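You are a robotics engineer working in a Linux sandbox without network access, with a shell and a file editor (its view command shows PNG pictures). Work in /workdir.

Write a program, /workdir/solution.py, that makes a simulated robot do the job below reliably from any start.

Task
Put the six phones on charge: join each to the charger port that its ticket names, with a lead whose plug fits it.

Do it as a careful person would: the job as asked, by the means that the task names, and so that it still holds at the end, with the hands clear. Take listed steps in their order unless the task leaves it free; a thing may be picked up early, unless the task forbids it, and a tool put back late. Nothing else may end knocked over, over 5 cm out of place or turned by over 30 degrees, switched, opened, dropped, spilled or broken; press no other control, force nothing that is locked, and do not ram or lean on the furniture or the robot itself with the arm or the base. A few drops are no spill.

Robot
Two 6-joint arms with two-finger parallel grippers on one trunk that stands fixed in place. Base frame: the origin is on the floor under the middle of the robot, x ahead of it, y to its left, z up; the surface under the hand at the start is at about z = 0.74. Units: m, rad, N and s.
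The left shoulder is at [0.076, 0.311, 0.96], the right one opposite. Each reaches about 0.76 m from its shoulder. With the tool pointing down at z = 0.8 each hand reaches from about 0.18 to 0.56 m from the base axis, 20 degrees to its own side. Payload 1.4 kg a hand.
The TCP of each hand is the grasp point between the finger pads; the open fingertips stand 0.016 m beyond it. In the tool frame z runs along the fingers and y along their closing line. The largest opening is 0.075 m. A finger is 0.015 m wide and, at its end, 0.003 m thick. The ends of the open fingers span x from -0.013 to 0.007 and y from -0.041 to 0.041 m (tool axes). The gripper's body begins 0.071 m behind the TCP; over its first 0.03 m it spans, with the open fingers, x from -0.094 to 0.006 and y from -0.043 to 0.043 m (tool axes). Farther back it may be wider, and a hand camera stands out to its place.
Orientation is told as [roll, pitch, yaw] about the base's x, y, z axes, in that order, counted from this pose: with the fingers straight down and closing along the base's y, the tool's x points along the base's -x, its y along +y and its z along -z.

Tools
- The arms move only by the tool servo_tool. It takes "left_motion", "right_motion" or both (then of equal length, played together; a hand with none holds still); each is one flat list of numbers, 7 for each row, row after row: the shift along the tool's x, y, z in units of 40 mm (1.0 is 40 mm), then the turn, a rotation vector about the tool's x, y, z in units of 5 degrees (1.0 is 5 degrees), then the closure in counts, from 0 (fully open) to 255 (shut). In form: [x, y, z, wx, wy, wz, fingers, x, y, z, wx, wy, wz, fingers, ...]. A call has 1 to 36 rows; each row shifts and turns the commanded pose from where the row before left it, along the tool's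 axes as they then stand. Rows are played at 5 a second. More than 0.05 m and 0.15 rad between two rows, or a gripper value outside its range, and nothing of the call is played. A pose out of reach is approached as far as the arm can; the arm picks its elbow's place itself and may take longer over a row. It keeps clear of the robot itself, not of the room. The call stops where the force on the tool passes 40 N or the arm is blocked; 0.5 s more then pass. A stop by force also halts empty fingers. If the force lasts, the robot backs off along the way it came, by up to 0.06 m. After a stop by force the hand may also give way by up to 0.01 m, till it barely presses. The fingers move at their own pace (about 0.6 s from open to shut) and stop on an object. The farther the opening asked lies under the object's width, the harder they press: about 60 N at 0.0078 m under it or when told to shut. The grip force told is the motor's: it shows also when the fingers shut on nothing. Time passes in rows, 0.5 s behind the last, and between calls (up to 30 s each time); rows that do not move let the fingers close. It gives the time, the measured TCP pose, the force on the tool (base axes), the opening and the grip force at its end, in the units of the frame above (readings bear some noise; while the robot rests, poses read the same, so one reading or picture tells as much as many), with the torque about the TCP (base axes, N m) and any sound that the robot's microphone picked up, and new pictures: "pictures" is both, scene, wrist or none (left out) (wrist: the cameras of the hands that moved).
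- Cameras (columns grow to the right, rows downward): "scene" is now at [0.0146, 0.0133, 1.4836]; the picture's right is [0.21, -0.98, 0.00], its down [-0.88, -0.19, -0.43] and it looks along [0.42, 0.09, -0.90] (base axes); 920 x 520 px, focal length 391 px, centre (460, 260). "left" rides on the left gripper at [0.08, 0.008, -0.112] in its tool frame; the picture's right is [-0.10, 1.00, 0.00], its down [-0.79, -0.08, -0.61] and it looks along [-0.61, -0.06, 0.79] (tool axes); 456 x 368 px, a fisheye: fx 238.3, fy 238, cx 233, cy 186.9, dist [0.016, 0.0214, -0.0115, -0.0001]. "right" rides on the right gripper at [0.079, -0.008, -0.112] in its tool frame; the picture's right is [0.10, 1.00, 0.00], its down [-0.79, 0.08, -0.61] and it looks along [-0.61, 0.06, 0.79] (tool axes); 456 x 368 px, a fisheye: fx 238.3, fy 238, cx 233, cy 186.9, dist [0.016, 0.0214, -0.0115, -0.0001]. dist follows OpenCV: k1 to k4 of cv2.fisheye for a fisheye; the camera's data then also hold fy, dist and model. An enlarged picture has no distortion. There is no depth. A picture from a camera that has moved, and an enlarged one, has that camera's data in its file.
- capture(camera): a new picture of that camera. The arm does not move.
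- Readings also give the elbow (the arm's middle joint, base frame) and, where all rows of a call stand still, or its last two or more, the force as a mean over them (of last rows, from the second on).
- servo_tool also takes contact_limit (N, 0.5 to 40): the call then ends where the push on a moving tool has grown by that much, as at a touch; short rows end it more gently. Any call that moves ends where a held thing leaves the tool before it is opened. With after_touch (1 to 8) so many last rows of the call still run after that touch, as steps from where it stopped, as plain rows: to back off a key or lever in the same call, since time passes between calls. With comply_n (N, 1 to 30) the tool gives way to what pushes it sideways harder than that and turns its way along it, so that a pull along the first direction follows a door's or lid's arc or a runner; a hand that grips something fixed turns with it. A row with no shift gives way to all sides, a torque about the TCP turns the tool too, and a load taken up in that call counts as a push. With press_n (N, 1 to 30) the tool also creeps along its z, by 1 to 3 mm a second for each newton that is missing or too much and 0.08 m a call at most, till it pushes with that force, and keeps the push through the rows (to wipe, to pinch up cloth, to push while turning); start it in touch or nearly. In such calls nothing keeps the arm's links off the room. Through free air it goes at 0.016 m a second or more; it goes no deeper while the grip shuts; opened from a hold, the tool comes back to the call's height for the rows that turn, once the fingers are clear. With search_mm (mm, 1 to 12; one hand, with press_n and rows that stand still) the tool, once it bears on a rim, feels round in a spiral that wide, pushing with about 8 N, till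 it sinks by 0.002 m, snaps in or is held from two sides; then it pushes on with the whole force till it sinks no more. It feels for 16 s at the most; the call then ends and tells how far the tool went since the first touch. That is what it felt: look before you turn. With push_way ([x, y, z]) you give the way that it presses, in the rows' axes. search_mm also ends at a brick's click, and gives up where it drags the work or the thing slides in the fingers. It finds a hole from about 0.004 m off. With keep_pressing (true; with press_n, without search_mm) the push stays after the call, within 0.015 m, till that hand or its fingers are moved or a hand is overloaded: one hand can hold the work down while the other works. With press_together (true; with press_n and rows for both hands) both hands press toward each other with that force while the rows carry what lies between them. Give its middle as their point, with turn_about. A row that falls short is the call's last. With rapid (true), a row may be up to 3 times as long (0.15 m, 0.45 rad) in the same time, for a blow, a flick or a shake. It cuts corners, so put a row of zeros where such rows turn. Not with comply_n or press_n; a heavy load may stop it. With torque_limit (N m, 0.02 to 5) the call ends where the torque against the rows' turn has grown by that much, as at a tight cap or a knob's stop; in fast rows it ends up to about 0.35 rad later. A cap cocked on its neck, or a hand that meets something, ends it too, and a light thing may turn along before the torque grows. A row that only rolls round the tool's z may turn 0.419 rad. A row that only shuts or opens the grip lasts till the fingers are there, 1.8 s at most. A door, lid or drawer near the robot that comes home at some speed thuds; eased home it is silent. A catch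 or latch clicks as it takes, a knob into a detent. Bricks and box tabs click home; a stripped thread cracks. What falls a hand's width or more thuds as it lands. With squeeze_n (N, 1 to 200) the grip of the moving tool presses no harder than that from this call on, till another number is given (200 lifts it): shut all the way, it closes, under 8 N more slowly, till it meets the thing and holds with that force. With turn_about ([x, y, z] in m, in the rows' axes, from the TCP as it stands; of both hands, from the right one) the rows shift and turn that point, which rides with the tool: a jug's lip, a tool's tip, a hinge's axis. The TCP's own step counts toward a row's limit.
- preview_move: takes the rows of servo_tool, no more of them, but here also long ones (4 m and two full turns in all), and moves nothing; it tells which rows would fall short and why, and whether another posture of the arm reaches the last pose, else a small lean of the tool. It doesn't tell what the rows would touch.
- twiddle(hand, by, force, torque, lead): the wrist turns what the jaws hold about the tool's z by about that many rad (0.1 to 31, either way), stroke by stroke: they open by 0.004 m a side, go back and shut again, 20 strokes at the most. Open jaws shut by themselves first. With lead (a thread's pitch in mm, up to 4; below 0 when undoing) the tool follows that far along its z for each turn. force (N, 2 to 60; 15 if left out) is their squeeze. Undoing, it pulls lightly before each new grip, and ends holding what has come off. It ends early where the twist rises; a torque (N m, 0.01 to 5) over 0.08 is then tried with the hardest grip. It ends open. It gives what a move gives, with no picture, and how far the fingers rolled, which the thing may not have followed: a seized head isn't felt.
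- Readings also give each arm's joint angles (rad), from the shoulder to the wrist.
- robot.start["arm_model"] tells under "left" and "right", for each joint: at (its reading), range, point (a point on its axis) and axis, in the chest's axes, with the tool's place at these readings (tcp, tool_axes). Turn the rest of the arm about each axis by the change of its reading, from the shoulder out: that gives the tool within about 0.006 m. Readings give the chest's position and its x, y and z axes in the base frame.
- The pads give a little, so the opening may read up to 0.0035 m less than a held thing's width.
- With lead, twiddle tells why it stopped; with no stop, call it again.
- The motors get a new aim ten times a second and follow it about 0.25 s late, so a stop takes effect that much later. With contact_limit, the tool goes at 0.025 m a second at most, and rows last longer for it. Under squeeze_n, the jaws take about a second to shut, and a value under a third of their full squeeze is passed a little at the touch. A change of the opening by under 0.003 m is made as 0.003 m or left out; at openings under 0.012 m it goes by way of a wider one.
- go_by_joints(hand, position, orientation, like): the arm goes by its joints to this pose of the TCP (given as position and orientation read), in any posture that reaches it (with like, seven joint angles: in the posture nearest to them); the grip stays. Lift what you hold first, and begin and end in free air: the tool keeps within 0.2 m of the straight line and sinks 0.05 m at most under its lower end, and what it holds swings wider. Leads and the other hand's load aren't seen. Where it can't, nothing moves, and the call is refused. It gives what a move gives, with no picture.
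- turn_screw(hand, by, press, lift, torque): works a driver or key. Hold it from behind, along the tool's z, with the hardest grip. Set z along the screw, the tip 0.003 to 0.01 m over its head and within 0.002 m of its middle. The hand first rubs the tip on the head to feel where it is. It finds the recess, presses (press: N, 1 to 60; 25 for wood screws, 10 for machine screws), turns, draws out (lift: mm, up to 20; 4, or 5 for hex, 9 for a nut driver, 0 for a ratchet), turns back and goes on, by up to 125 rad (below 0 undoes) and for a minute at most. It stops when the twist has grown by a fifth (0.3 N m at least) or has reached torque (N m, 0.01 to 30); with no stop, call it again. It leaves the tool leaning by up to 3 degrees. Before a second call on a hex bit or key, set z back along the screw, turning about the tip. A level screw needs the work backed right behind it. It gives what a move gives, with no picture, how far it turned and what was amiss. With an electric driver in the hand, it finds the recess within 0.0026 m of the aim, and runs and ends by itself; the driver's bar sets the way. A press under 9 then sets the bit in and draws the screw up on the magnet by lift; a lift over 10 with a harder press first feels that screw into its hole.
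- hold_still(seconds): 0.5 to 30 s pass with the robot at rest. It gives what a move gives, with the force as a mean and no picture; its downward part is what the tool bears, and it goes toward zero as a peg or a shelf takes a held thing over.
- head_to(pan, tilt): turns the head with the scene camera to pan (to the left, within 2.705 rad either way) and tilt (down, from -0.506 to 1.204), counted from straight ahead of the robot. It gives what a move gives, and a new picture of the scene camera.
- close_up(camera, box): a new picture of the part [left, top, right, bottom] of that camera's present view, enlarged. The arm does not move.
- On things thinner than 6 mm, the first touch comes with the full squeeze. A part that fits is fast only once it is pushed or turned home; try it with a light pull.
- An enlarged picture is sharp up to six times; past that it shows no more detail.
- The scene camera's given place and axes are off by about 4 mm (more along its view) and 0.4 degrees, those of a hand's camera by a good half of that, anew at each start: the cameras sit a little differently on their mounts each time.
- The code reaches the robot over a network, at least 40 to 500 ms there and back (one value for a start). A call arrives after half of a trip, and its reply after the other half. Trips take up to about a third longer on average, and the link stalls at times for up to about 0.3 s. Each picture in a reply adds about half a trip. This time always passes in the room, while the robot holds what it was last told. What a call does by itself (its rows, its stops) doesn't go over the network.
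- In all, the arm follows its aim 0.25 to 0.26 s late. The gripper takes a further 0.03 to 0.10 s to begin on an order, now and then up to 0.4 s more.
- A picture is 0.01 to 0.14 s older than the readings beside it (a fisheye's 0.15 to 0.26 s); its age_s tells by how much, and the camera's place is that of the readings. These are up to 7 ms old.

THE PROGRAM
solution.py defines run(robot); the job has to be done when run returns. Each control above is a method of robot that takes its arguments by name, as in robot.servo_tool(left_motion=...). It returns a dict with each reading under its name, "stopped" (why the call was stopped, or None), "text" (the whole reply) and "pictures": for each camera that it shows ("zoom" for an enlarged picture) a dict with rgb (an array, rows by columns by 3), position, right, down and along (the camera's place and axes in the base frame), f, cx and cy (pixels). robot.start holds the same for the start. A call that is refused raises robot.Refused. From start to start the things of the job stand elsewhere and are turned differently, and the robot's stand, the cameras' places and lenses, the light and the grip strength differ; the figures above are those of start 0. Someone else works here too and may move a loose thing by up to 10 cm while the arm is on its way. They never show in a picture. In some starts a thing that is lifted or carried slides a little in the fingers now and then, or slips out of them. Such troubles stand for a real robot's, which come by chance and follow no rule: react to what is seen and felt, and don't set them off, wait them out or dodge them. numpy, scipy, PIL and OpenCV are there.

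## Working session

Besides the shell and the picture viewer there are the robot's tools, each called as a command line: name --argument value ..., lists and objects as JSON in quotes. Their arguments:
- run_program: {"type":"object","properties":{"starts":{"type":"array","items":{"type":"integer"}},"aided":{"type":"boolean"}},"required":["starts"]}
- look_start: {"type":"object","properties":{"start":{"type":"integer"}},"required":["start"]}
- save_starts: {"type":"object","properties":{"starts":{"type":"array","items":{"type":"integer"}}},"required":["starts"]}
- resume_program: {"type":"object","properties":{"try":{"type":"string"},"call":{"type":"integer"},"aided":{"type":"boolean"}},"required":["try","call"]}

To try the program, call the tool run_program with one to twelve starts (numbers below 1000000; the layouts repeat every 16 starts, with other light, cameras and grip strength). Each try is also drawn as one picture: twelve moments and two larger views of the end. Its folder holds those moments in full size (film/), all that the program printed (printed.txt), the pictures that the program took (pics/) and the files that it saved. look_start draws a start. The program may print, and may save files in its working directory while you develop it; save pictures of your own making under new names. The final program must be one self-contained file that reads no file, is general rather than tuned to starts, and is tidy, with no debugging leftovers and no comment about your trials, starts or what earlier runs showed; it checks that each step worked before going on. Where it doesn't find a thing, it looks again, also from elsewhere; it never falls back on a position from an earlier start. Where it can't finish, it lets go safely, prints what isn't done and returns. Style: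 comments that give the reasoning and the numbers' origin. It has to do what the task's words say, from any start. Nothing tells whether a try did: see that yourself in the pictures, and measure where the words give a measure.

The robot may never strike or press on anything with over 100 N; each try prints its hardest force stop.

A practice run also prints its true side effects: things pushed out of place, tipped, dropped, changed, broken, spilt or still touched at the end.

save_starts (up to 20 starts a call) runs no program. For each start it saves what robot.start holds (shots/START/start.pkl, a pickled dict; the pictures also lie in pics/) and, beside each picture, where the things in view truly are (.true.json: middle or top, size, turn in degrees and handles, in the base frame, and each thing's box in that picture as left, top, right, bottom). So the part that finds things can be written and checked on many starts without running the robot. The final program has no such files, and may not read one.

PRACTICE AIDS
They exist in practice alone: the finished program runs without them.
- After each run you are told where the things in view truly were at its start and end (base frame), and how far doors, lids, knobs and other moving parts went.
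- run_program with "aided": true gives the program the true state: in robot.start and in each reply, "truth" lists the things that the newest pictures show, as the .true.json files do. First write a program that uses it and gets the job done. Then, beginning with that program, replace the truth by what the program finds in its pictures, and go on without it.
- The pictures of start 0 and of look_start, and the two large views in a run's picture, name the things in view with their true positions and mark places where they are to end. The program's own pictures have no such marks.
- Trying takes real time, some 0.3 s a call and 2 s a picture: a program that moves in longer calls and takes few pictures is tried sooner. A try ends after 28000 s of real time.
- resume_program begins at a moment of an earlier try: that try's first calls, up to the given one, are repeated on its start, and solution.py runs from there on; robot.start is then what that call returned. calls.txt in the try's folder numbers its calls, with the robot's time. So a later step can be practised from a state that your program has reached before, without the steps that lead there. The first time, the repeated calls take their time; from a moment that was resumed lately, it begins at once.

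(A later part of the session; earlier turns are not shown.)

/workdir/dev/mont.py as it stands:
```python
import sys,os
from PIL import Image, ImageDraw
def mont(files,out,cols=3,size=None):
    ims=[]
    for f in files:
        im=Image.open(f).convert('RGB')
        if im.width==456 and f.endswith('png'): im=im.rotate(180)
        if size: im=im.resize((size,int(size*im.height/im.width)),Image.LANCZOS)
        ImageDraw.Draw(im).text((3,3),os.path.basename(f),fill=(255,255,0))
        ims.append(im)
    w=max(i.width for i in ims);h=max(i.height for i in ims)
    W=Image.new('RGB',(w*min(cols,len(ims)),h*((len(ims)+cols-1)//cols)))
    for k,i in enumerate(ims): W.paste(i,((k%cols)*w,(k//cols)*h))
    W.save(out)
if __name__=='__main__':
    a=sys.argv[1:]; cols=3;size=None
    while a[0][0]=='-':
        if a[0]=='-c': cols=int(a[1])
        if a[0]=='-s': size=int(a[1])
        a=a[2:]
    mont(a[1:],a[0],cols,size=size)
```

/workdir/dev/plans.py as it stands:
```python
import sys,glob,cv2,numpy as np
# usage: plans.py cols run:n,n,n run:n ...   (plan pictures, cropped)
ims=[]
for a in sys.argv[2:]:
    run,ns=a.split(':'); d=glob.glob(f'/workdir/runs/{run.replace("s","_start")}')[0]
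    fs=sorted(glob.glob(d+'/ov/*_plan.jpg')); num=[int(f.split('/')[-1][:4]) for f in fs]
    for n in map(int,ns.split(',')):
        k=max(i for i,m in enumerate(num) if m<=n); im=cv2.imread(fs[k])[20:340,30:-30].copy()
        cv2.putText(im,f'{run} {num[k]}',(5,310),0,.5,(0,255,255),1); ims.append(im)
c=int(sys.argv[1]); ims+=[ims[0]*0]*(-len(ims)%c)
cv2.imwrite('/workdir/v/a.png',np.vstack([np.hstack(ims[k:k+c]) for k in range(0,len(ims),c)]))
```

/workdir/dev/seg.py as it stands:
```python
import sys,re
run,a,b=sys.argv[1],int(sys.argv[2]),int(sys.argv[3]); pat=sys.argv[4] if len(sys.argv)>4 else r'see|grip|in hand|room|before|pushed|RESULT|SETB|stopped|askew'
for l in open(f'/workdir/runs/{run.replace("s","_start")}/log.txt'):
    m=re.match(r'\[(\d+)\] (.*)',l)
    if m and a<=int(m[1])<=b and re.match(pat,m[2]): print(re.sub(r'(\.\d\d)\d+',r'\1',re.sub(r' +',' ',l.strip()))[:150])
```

View /workdir/v/a.png

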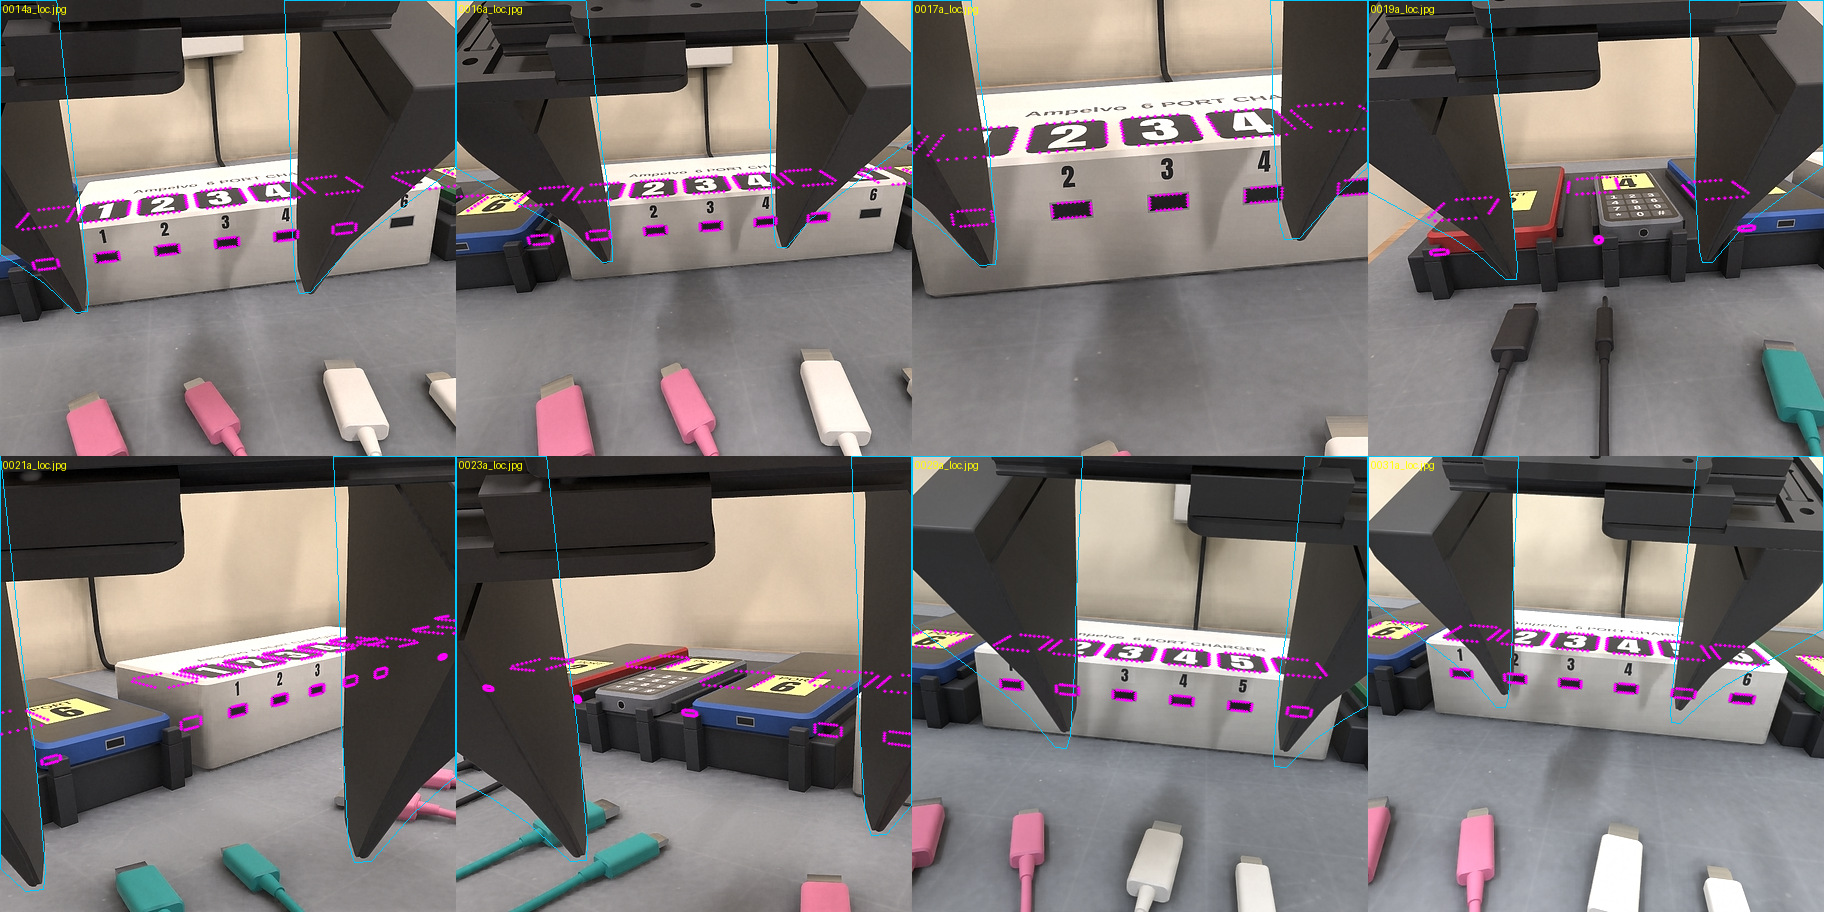

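```bash
cd /workdir && python3 dev/seg.py 032s14 344 773 'see|grip|in hand|room|SETB|stopped|MOVE|down' | cut -c1-110 | grep -v "^\[4[3-9]\|^\[5[0-7]\|^\[3[7-9]\|^\[40"; cd runs/032_start14/ov; python3 /workdir/dev/mont.py -c 4 /workdir/v/a.png 03[56]*held.jpg 0594*plug.jpg 0621*plug.jpg 06[67]*held.jpg 0[67][09]*held.jpg
```

```text
[344] MOVE teal wide plug [-114. 137.] 7 charger port 2 ['l', 'r'] q1.27 land 6 slide 13 room 4
[348] see teal wide plug share 0.88 [-0.1 -0.2 -1.05 -1.9 3.93 0.15]
[350] see teal wide plug share 0.87 [ 0.15 -0.02 -0.57 -0.52 0.14 -0.04]
[353] see teal wide plug share 0.78 [ 0.77 -0.66 0.77 0.05 -0.44 -0.01]
[355] down [ 0.73 -0.23 2.06 0.14 -0.39 -0.13] z -2.13
[356] grip 14.6
[357] in hand share 0.83 [ 2.14 -0.06 -1.51 -0.96 2.42 0.46] first 0.83
[362] in hand share 0.63 [-1.1 -0.03 -6.53 -0.97 15.43 -0.27] first 0.49
[362] room 24.41 tilt 57.21 roll 2.02
[362] SETBACK the teal wide plug sits badly in the fingers
[419] MOVE teal wide plug [-136. 39.] -87 charger port 2 ['l'] q1.26 land 12 slide 20 room -1
[425] down [ 0.32 1.3 -0.79 -0.22 0.16 -0.09] z 0.51
[590] MOVE teal wide plug [-132. 40.] -95 charger port 2 ['l'] q1.31 land -12 slide 38 room -1
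[594] see teal wide plug share 0.29 [-0.34 -0.71 0.25 -1.12 -1.29 7.84]
[594] SETBACK the teal wide plug is not where it was seen
[601] MOVE teal wide plug [-132. 40.] -95 charger port 2 ['l'] q1.31 land -12 slide 38 room -0
[607] down [ 1.14 -0.27 -1.39 0.06 0.26 -0.42] z 0.62
[608] stopped: stopped in row 1 (left hand): the held thing left the tool; the commanded pose is now the measu
[617] MOVE teal wide plug [-100. 62.] -86 charger port 2 ['l'] q1.24 land 0 slide 23 room 1
[621] see teal wide plug share 0.32 [ 0.28 -2.72 0.26 -2.62 -0.94 12.74]
[621] SETBACK the teal wide plug is not where it was seen
[628] MOVE teal wide plug [-100. 62.] -85 charger port 2 ['l'] q1.25 land 0 slide 25 room 1
[632] see teal wide plug share 0.33 [ 0.2 -2.89 0.21 -2.86 -0.81 12.02]
[632] SETBACK the teal wide plug is not where it was seen
[639] MOVE teal wide plug [-100. 62.] -85 charger port 2 ['l'] q1.24 land 6 slide 25 room 0
[645] down [ 1.06 -0.4 1.52 -0.05 0.03 -0.03] z -1.84
[655] MOVE black wide plug [-57. 4.] -67 charger port 4 ['l'] q0.97 land -9 slide 41 room 3 HOLD4
[659] see black wide plug share 0.48 [-1.53 1.16 -1. 0.94 6.22 12.53]
[661] see black wide plug share 0.54 [-0.23 -0.32 -1.68 -0.35 6.72 -0.81]
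[664] see black wide plug share 0.70 [ 0.44 -0.18 1.55 -0.25 2.09 -0.4 ]
[666] down [ 6. -1.63 -2.08 0.18 1.14 -0.6 ] z -2.37
[667] grip 14.8
[668] in hand share 0.71 [ 0.33 0.03 0.21 -0.18 0.6 -0.28] first 0.71
[673] in hand share 0.94 [ 0.21 0. -0.03 -0.04 -0.09 -0.04] first 0.94
[673] room 35.55 tilt 55.86 roll -0.11
[673] SETBACK the black wide plug sits badly in the fingers
[684] MOVE black wide plug [-133. -32.] -40 charger port 4 ['l', 'r'] q1.24 land 0 slide 15 room 7
[688] see black wide plug share 0.65 [ 0.36 -0.02 0.32 3.18 -1.87 1.24]
[690] see black wide plug share 0.67 [-0.05 -0.09 -0.72 4.58 2.04 0.04]
[693] down [ 0.88 0.32 1.18 -0.04 0.17 0.24] z -1.47
[694] grip 14.4
[695] in hand share 0.71 [ 0.86 0.04 -0.11 25.6 1.72 0.34] first 0.33
[700] in hand share 0.93 [-1.17 0.01 0.46 0.05 0.03 -0.8 ] first 0.93
[700] room 4.18 tilt 29.85 roll -25.84
[700] SETBACK the black wide plug sits badly in the fingers
[711] MOVE black wide plug [-148. -21.] -47 charger port 4 ['l', 'r'] q1.20 land 0 slide 16 room 7
[715] see black wide plug share 0.67 [ 0.67 -0.05 -0.03 3.1 -1.14 1.5 ]
[717] see black wide plug share 0.77 [ 1.01 -0.78 0.22 0.91 0.73 -0.8 ]
[720] down [ 2.01 -0.19 0.38 -0.15 0.22 -0.03] z -1.34
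[721] grip 14.8
[722] in hand share 0.53 [-2.46 -0.31 0.98 18.12 3.87 2.15] first 0.44
[727] in hand share 0.82 [ 2.05 -0.01 -0.74 -0.63 -0.47 -2.04] first 0.82
[727] room 7.43 tilt 31.39 roll -17.75
[751] MOVE teal wide plug [-97. 62.] -82 charger port 2 ['l'] q1.08 land -42 slide 63 room 1
[755] see teal wide plug share 0.26 [-1.33 -1.02 -0.6 -2.78 0.46 3.63]
[755] SETBACK the teal wide plug is not where it was seen
[762] MOVE teal wide plug [-97. 63.] -82 charger port 2 ['l'] q1.08 land -42 slide 63 room 1
[766] see teal wide plug share 0.29 [-0.97 -0.82 -0.8 -4.36 3.01 3.47]
[766] SETBACK the teal wide plug is not where it was seen
```

View /workdir/v/a.png

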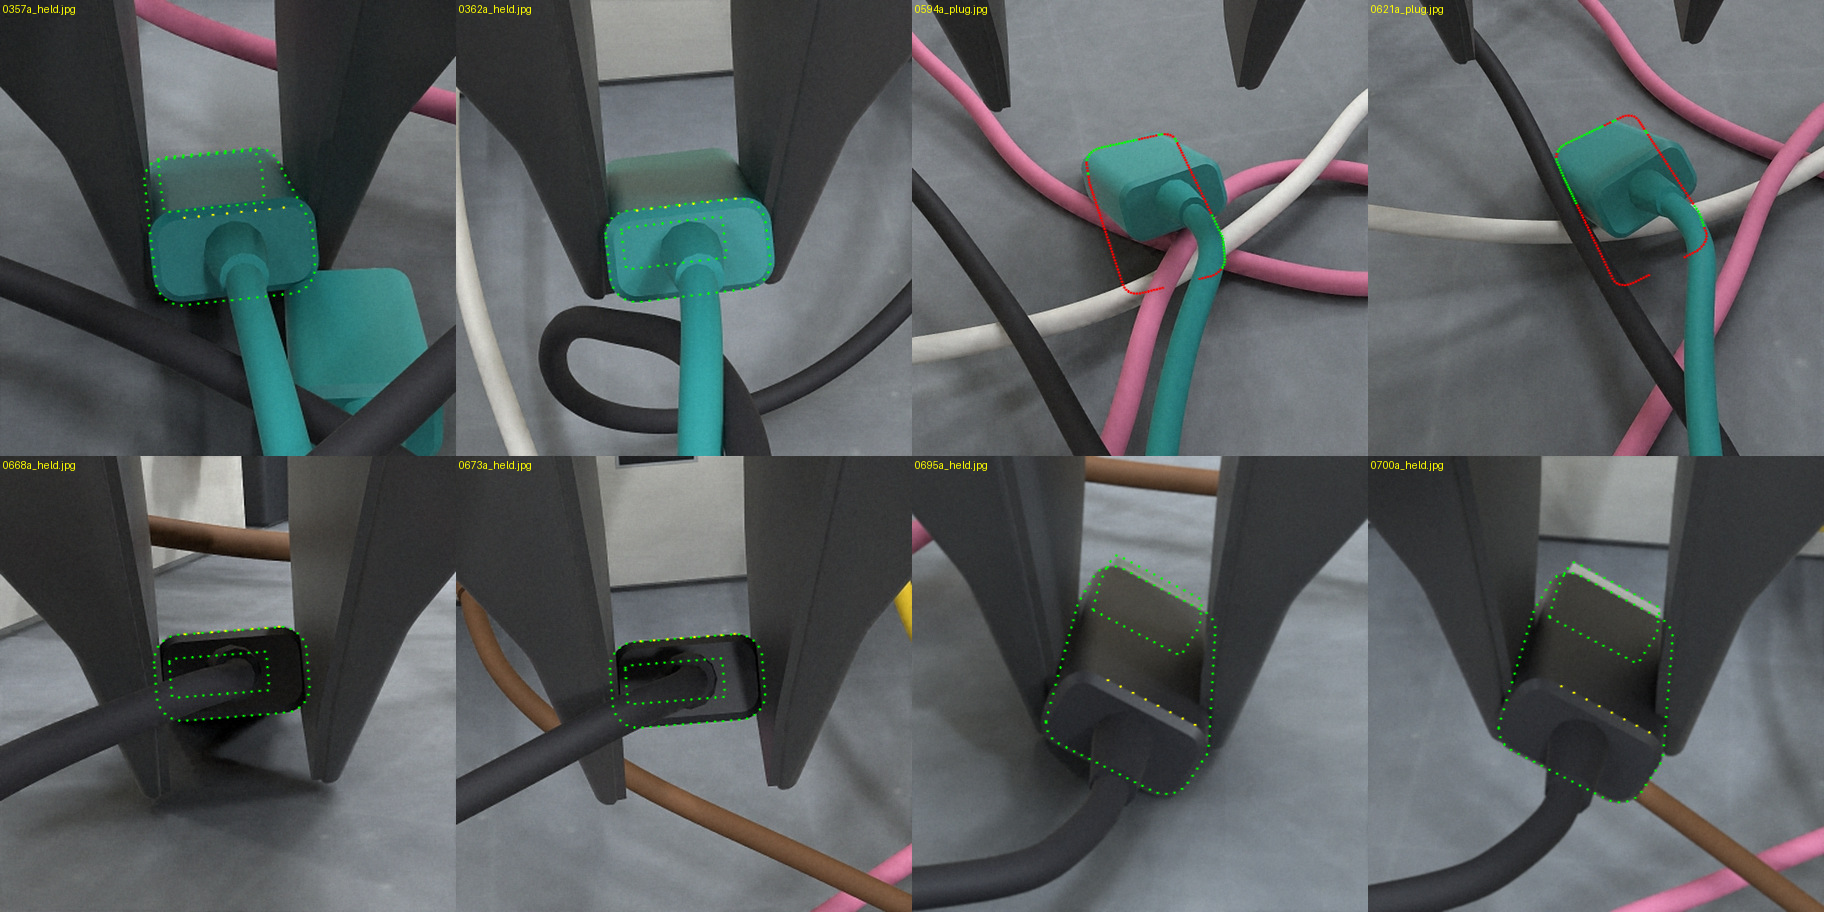

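```bash
cd /workdir && ls runs/032_start14/ov/*plan* | sed 's/.*ov.0*//; s/a_plan.jpg//' | tr '\n' ' '; python3 dev/plans.py 2 032s14:312,344,376,419,590,773
```

```text
11 45 88 136 179 234 267 312 328 344 373 419 435 470 513 548 590 601 617 628 639 655 684 711 751 762 773 
```

View /workdir/v/a.png

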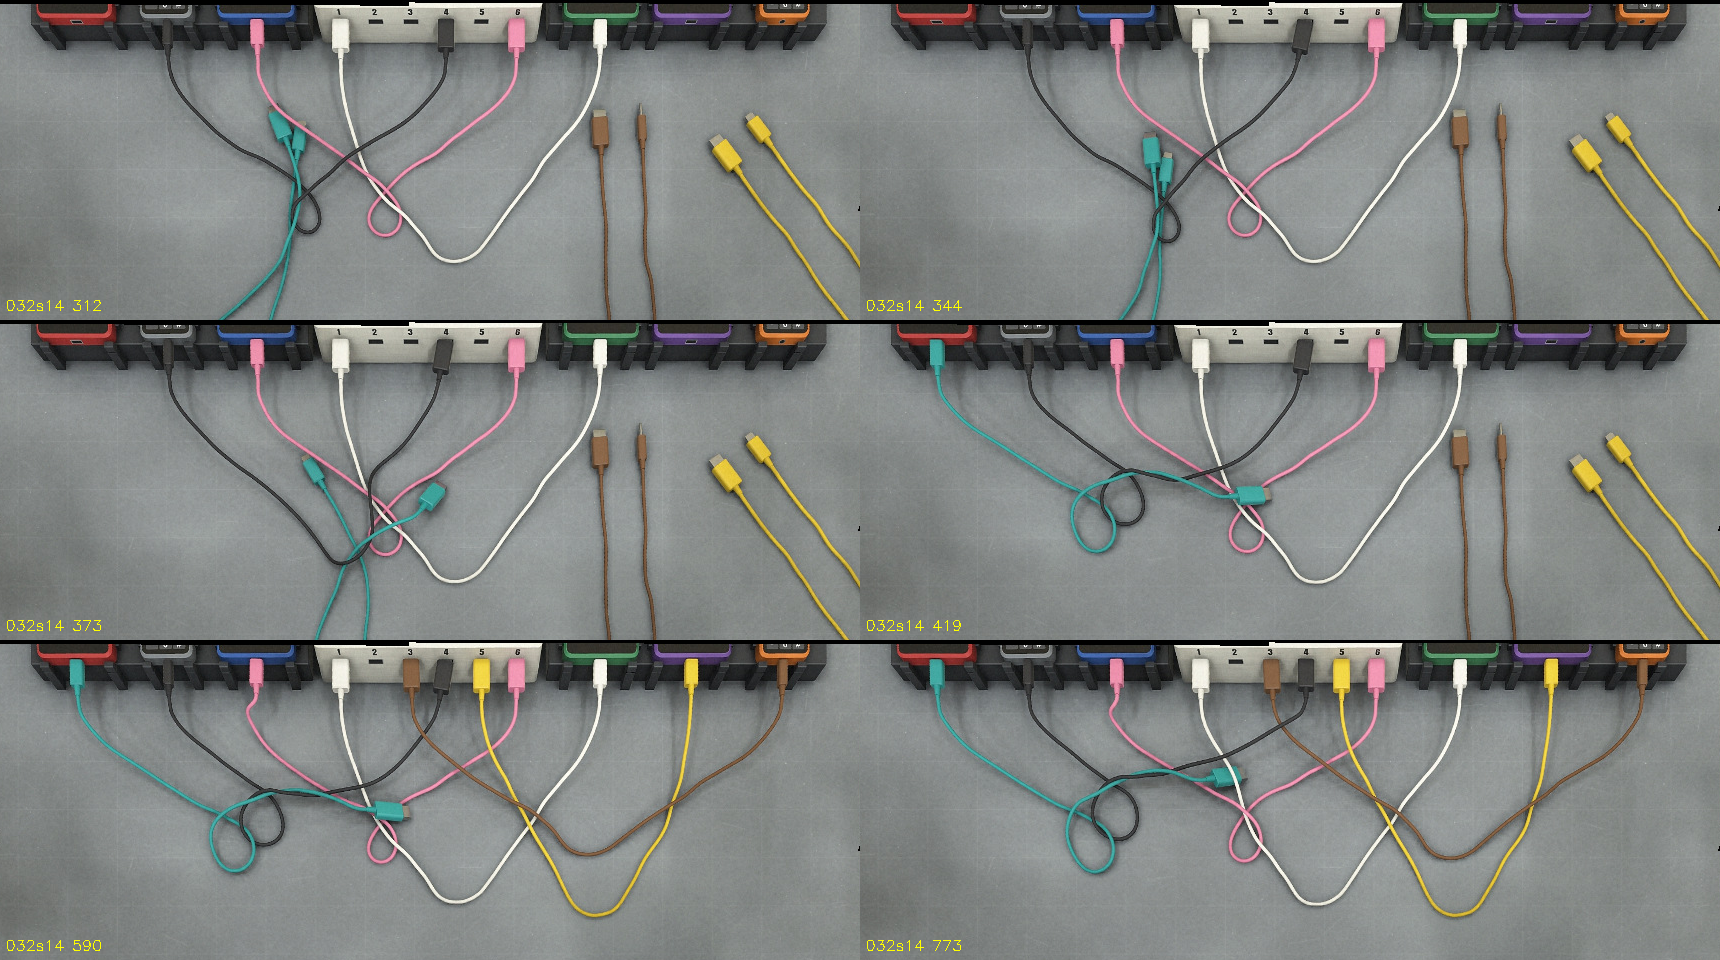

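```bash
cd /workdir && python3 dev/seg.py 032s14 0 420 'MOVE|ontop' | cut -c1-200; python3 dev/plans.py 2 032s14:45,136,234,267
```

```text
[45] ontop {'black wide plug': {'teal'}, 'black pin plug': {'teal'}, 'teal small plug': {'black'}}
[45] MOVE white small plug [-124. -43.] 2 phone 4 from the left ['l', 'r'] q1.48 land 0 slide 0 room 7
[88] ontop {'black wide plug': {'teal'}, 'black pin plug': {'teal'}, 'teal small plug': {'black'}}
[88] MOVE white wide plug [-128. -2.] 2 charger port 1 ['l', 'r'] q1.49 land -27 slide 15 room 7
[136] ontop {'black wide plug': {'teal'}, 'black pin plug': {'teal'}, 'teal small plug': {'black'}, 'pink wide plug': {'white'}, 'pink small plug': {'
[136] MOVE pink small plug [-58. -20.] -20 phone 3 from the left ['l', 'r'] q1.50 land 0 slide 0 room 7
[179] ontop {'black wide plug': {'teal'}, 'black pin plug': {'teal'}, 'teal small plug': {'black'}, 'pink wide plug': {'white'}}
[179] MOVE pink wide plug [-38. 22.] -49 charger port 6 ['l'] q1.48 land 0 slide 0 room 7
[234] ontop {'black wide plug': {'teal'}, 'black pin plug': {'teal'}, 'teal small plug': {'black'}}
[234] MOVE black pin plug [-132. 271.] 20 phone 2 from the left ['l'] q1.48 land 0 slide 0 room 7
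[267] ontop {'black wide plug': {'teal'}, 'teal small plug': {'black'}}
[267] MOVE black wide plug [-135. 317.] 3 charger port 4 ['l'] q1.47 land 0 slide 0 room 7
[312] ontop {'teal wide plug': {'black'}, 'teal small plug': {'black'}}
[312] MOVE teal wide plug [-87. 149.] 21 charger port 2 ['l'] q1.16 land 0 slide 35 room -2
[328] ontop {'teal wide plug': {'black'}, 'teal small plug': {'black'}}
[328] MOVE teal small plug [-115. 126.] -4 phone 1 from the left ['l', 'r'] q1.24 land -12 slide 12 room 1
[344] ontop {'teal wide plug': {'black'}, 'teal small plug': {'black'}}
[344] MOVE teal wide plug [-114. 137.] 7 charger port 2 ['l', 'r'] q1.27 land 6 slide 13 room 4
[373] ontop {'teal wide plug': {'black'}, 'teal small plug': {'black'}}
[373] MOVE teal small plug [-111. 116.] 31 phone 1 from the left ['l', 'r'] q1.48 land -36 slide 26 room 7
[419] ontop {'teal wide plug': {'black'}}
[419] MOVE teal wide plug [-136. 39.] -87 charger port 2 ['l'] q1.26 land 12 slide 20 room -1
```

View /workdir/v/a.png

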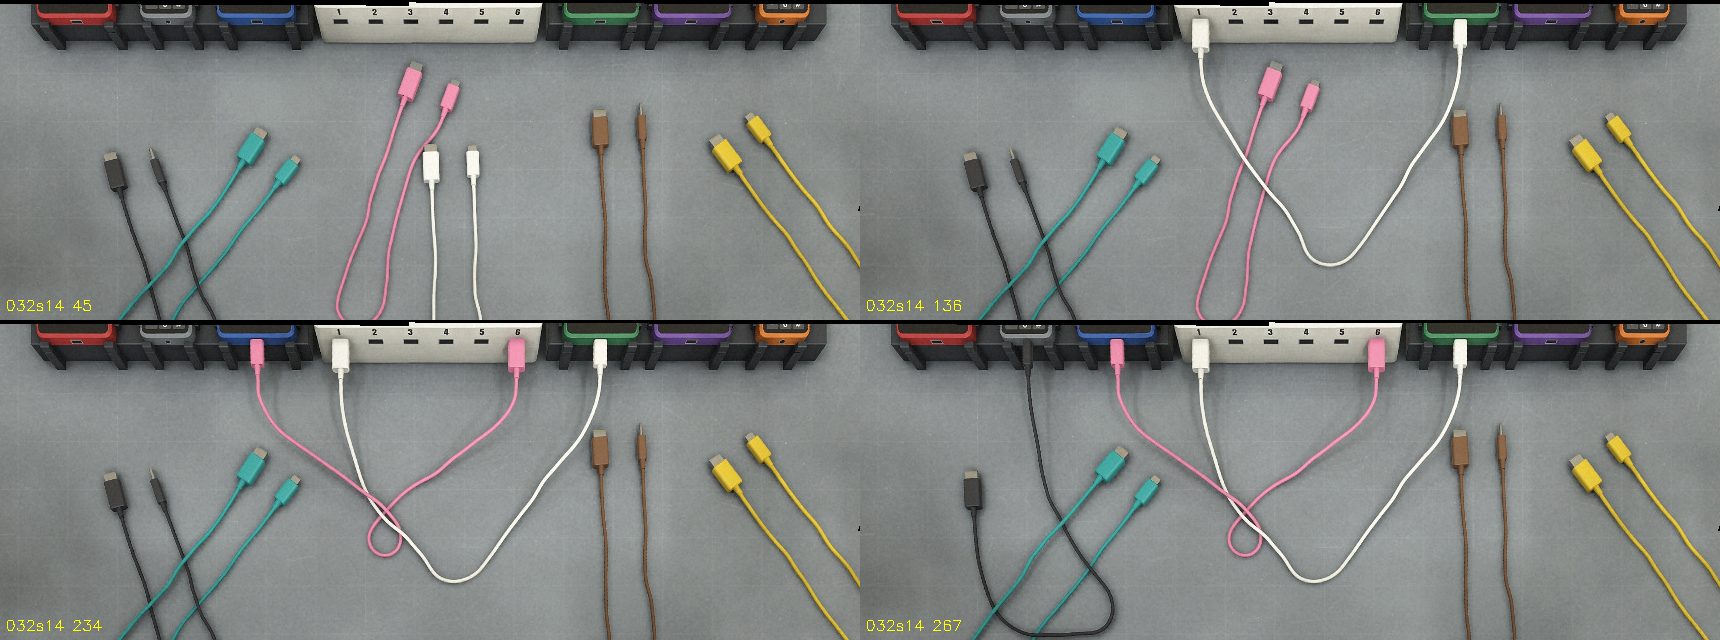

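```bash
cd /workdir && cat > dev/t24.py <<'E'
import re,sys,glob,numpy as np
rows=[]
for run in sys.argv[1:]:
    cur=[];side=None
    for l in open(run+'/log.txt'):
        m=re.match(r'\[(\d+)\] (.*)',l)
        if not m: continue
        t=m[2]; nums=[float(v) for v in re.findall(r'-?\d+\.?\d*',t)]
        if t.startswith('locate'): side=t.split()[1]
        if t.startswith('before'): cur=[]; tr=[]; n0=m[1]
        if t.startswith('scrub'): cur.append(nums)
        if t.startswith('true'): tr.append(nums)
        if t.startswith('RESULT') and cur:
            rows.append((run[5:].replace('_start','s'),n0,side,t.split()[2],t.endswith('True'),np.array(cur),np.array(tr))); cur=[]
for kind in ('small','wide','pin'):
    r=[x for x in rows if x[3]==kind]
    print(kind,len(r),'miss',sum(not x[4] for x in r))
    for x in r[:9]+[x for x in r[9:] if not x[4]]:
        a=x[6]; print(x[0][3:],x[1],x[2][0],'OK' if x[4] else 'MISS',' '.join('%.1f/%.1f'%tuple(v) for v in a[:,1:3]),'x %.1f %.1f'%(a[0,0],a[-1,0]))
E
python3 dev/t24.py runs/032* | cut -c1-140
```

```text
small 14 miss 0
s13 64 l OK 0.5/-3.5 -0.9/-3.3 -0.2/-2.7 -2.4/-2.5 -1.6/-1.8 -1.6/-0.5 -0.0/1.1 x -0.2 1.1
s13 188 l OK 1.6/-2.2 0.5/-1.2 0.7/-0.9 0.0/-0.4 0.5/-0.8 -0.3/-0.7 0.2/-0.7 -0.6/-0.2 x -0.2 0.8
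s13 235 r OK 0.8/-0.9 0.2/-0.7 0.7/-0.6 -0.1/-0.3 0.5/0.9 -0.2/-0.1 0.2/0.4 x 1.3 1.2
s13 391 r OK 1.4/-0.7 0.5/-0.6 1.3/-0.7 0.4/-0.5 1.5/0.4 -1.7/-0.6 -0.6/-0.1 x 2.1 1.8
s14 64 r OK 1.5/-1.2 0.5/-1.1 1.1/-0.9 0.1/-1.1 0.7/-0.7 -0.1/-0.6 x 1.7 1.9
s14 155 l OK 1.1/-0.1 0.6/-0.7 1.0/-0.7 0.2/0.4 1.1/0.4 0.6/0.5 x 1.0 0.9
s14 395 l OK -1.1/-2.5 -1.9/-2.7 -0.9/-2.3 -1.4/-2.2 0.4/-0.9 -0.9/-0.8 x 0.2 1.1
s14 489 r OK 0.9/-0.8 0.8/-0.8 0.9/-0.4 0.2/-0.4 0.8/-0.2 0.2/-0.3 x 1.4 1.0
s15 145 r OK 0.5/-1.4 0.1/-1.5 0.4/-0.6 -0.6/-1.2 0.3/-0.7 -0.7/-0.9 0.2/-0.1 x 2.4 2.3
wide 22 miss 1
s13 109 l OK 1.8/-1.8 -0.5/-1.0 -0.3/-1.0 x 0.7 3.2
s13 149 r OK 2.0/-0.2 -0.5/-0.0 -0.1/-0.1 -0.2/-0.1 x 0.5 4.0
s13 280 r OK 2.6/-0.4 2.4/-0.5 2.5/-0.6 -0.3/-0.6 x 0.7 3.1
s13 353 r OK 2.4/1.6 -0.2/-0.7 x 0.9 3.5
s13 439 l OK 3.9/-1.3 1.4/-2.4 0.6/-2.4 -0.6/0.1 0.0/0.1 -0.3/0.0 -0.0/0.1 x 1.3 3.4
s13 485 l OK 6.3/-3.3 -0.7/-0.9 -0.2/-0.9 x 0.2 2.2
s14 110 l OK 2.5/-0.4 2.2/-0.5 2.2/-1.9 0.2/-2.0 -0.2/-1.9 -0.6/1.4 -0.3/1.3 x 0.2 2.5
s14 198 l MISS 3.6/-0.7 2.3/-2.5 3.4/-9.1 -3.9/2.0 -3.0/-0.6 -3.6/2.4 x 0.5 0.2
s14 220 l OK 0.3/-0.1 x 3.7 3.7
pin 7 miss 0
s13 320 r OK 0.7/3.1 x 9.3 9.3
s13 522 l OK 0.7/-0.1 x 3.1 3.1
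s14 253 l OK 0.1/4.2 x 9.4 9.4
s14 534 r OK 0.9/2.2 x 8.5 8.5
s15 379 r OK 0.5/2.4 x 8.5 8.5
s28 348 r OK 0.6/4.2 x 9.5 9.5
s28 504 l OK 0.9/-3.0 0.8/-2.2 1.2/-2.1 0.5/-1.9 0.8/-1.8 -0.1/-1.0 0.5/-0.6 -0.5/-0.3 0.3/5.7 x -1.6 5.5
```

```bash
cd /workdir && for r in runs/02[789]* runs/032*; do echo -n "$(basename $r | sed 's/_start/s/') "; awk '/locate/{printf "%s ", $(NF>0?0:0) ~ /share/ ? gensub(/.* n ([0-9]+) share ([0-9.]+).*/,"\\2","g") : ""} / mat /{c++; if(c==2) exit}' $r/log.txt 2>/dev/null || grep -m12 locate $r/log.txt | sed 's/.*share \([0-9.]*\).*/\1/' | tr '\n' ' '; echo; done
```

```text
027s0 1.00 1.00 1.00 1.00 1.00 1.00 1.00 1.00 1.00 1.00 1.00 1.00 
027s1 1.00 1.00 1.00 1.00 1.00 1.00 0.97 1.00 1.00 1.00 0.98 1.00 
027s2 0.97 1.00 1.00 1.00 1.00 1.00 1.00 1.00 1.00 1.00 1.00 1.00 
027s3 1.00 1.00 1.00 0.98 1.00 1.00 0.95 1.00 1.00 1.00 1.00 1.00 
028s1 1.00 1.00 1.00 1.00 1.00 1.00 0.94 1.00 1.00 1.00 1.00 1.00 
028s4 1.00 1.00 1.00 1.00 1.00 1.00 1.00 1.00 1.00 1.00 1.00 1.00 
028s5 1.00 1.00 1.00 1.00 1.00 1.00 0.94 1.00 1.00 1.00 1.00 1.00 
028s6 0.95 1.00 1.00 1.00 1.00 1.00 0.99 1.00 1.00 1.00 1.00 1.00 
028s7 1.00 1.00 1.00 1.00 1.00 1.00 0.98 1.00 1.00 1.00 1.00 1.00 
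028s8 1.00 1.00 1.00 1.00 1.00 1.00 1.00 1.00 1.00 1.00 1.00 1.00 
029s1 1.00 1.00 1.00 1.00 1.00 1.00 0.94 1.00 1.00 1.00 1.00 1.00 
029s10 1.00 1.00 1.00 0.98 0.98 1.00 0.99 1.00 1.00 1.00 1.00 1.00 
029s11 1.00 1.00 1.00 1.00 1.00 1.00 1.00 1.00 1.00 1.00 1.00 1.00 
029s5 1.00 1.00 1.00 1.00 1.00 1.00 0.94 1.00 1.00 1.00 1.00 1.00 
029s8 1.00 1.00 1.00 1.00 1.00 1.00 1.00 1.00 1.00 1.00 1.00 1.00 
029s9 0.99 1.00 1.00 1.00 0.99 1.00 0.99 1.00 1.00 1.00 1.00 0.99 
032s13 1.00 1.00 1.00 1.00 1.00 1.00 1.00 1.00 1.00 1.00 1.00 1.00 
032s14 0.96 1.00 1.00 1.00 1.00 1.00 1.00 1.00 1.00 1.00 1.00 1.00 
032s15 0.92 0.80 1.00 0.51 0.69 0.26 1.00 1.00 1.00 1.00 0.99 1.00 
032s28 0.99 1.00 1.00 1.00 0.98 1.00 1.00 1.00 1.00 1.00 1.00 1.00 
```

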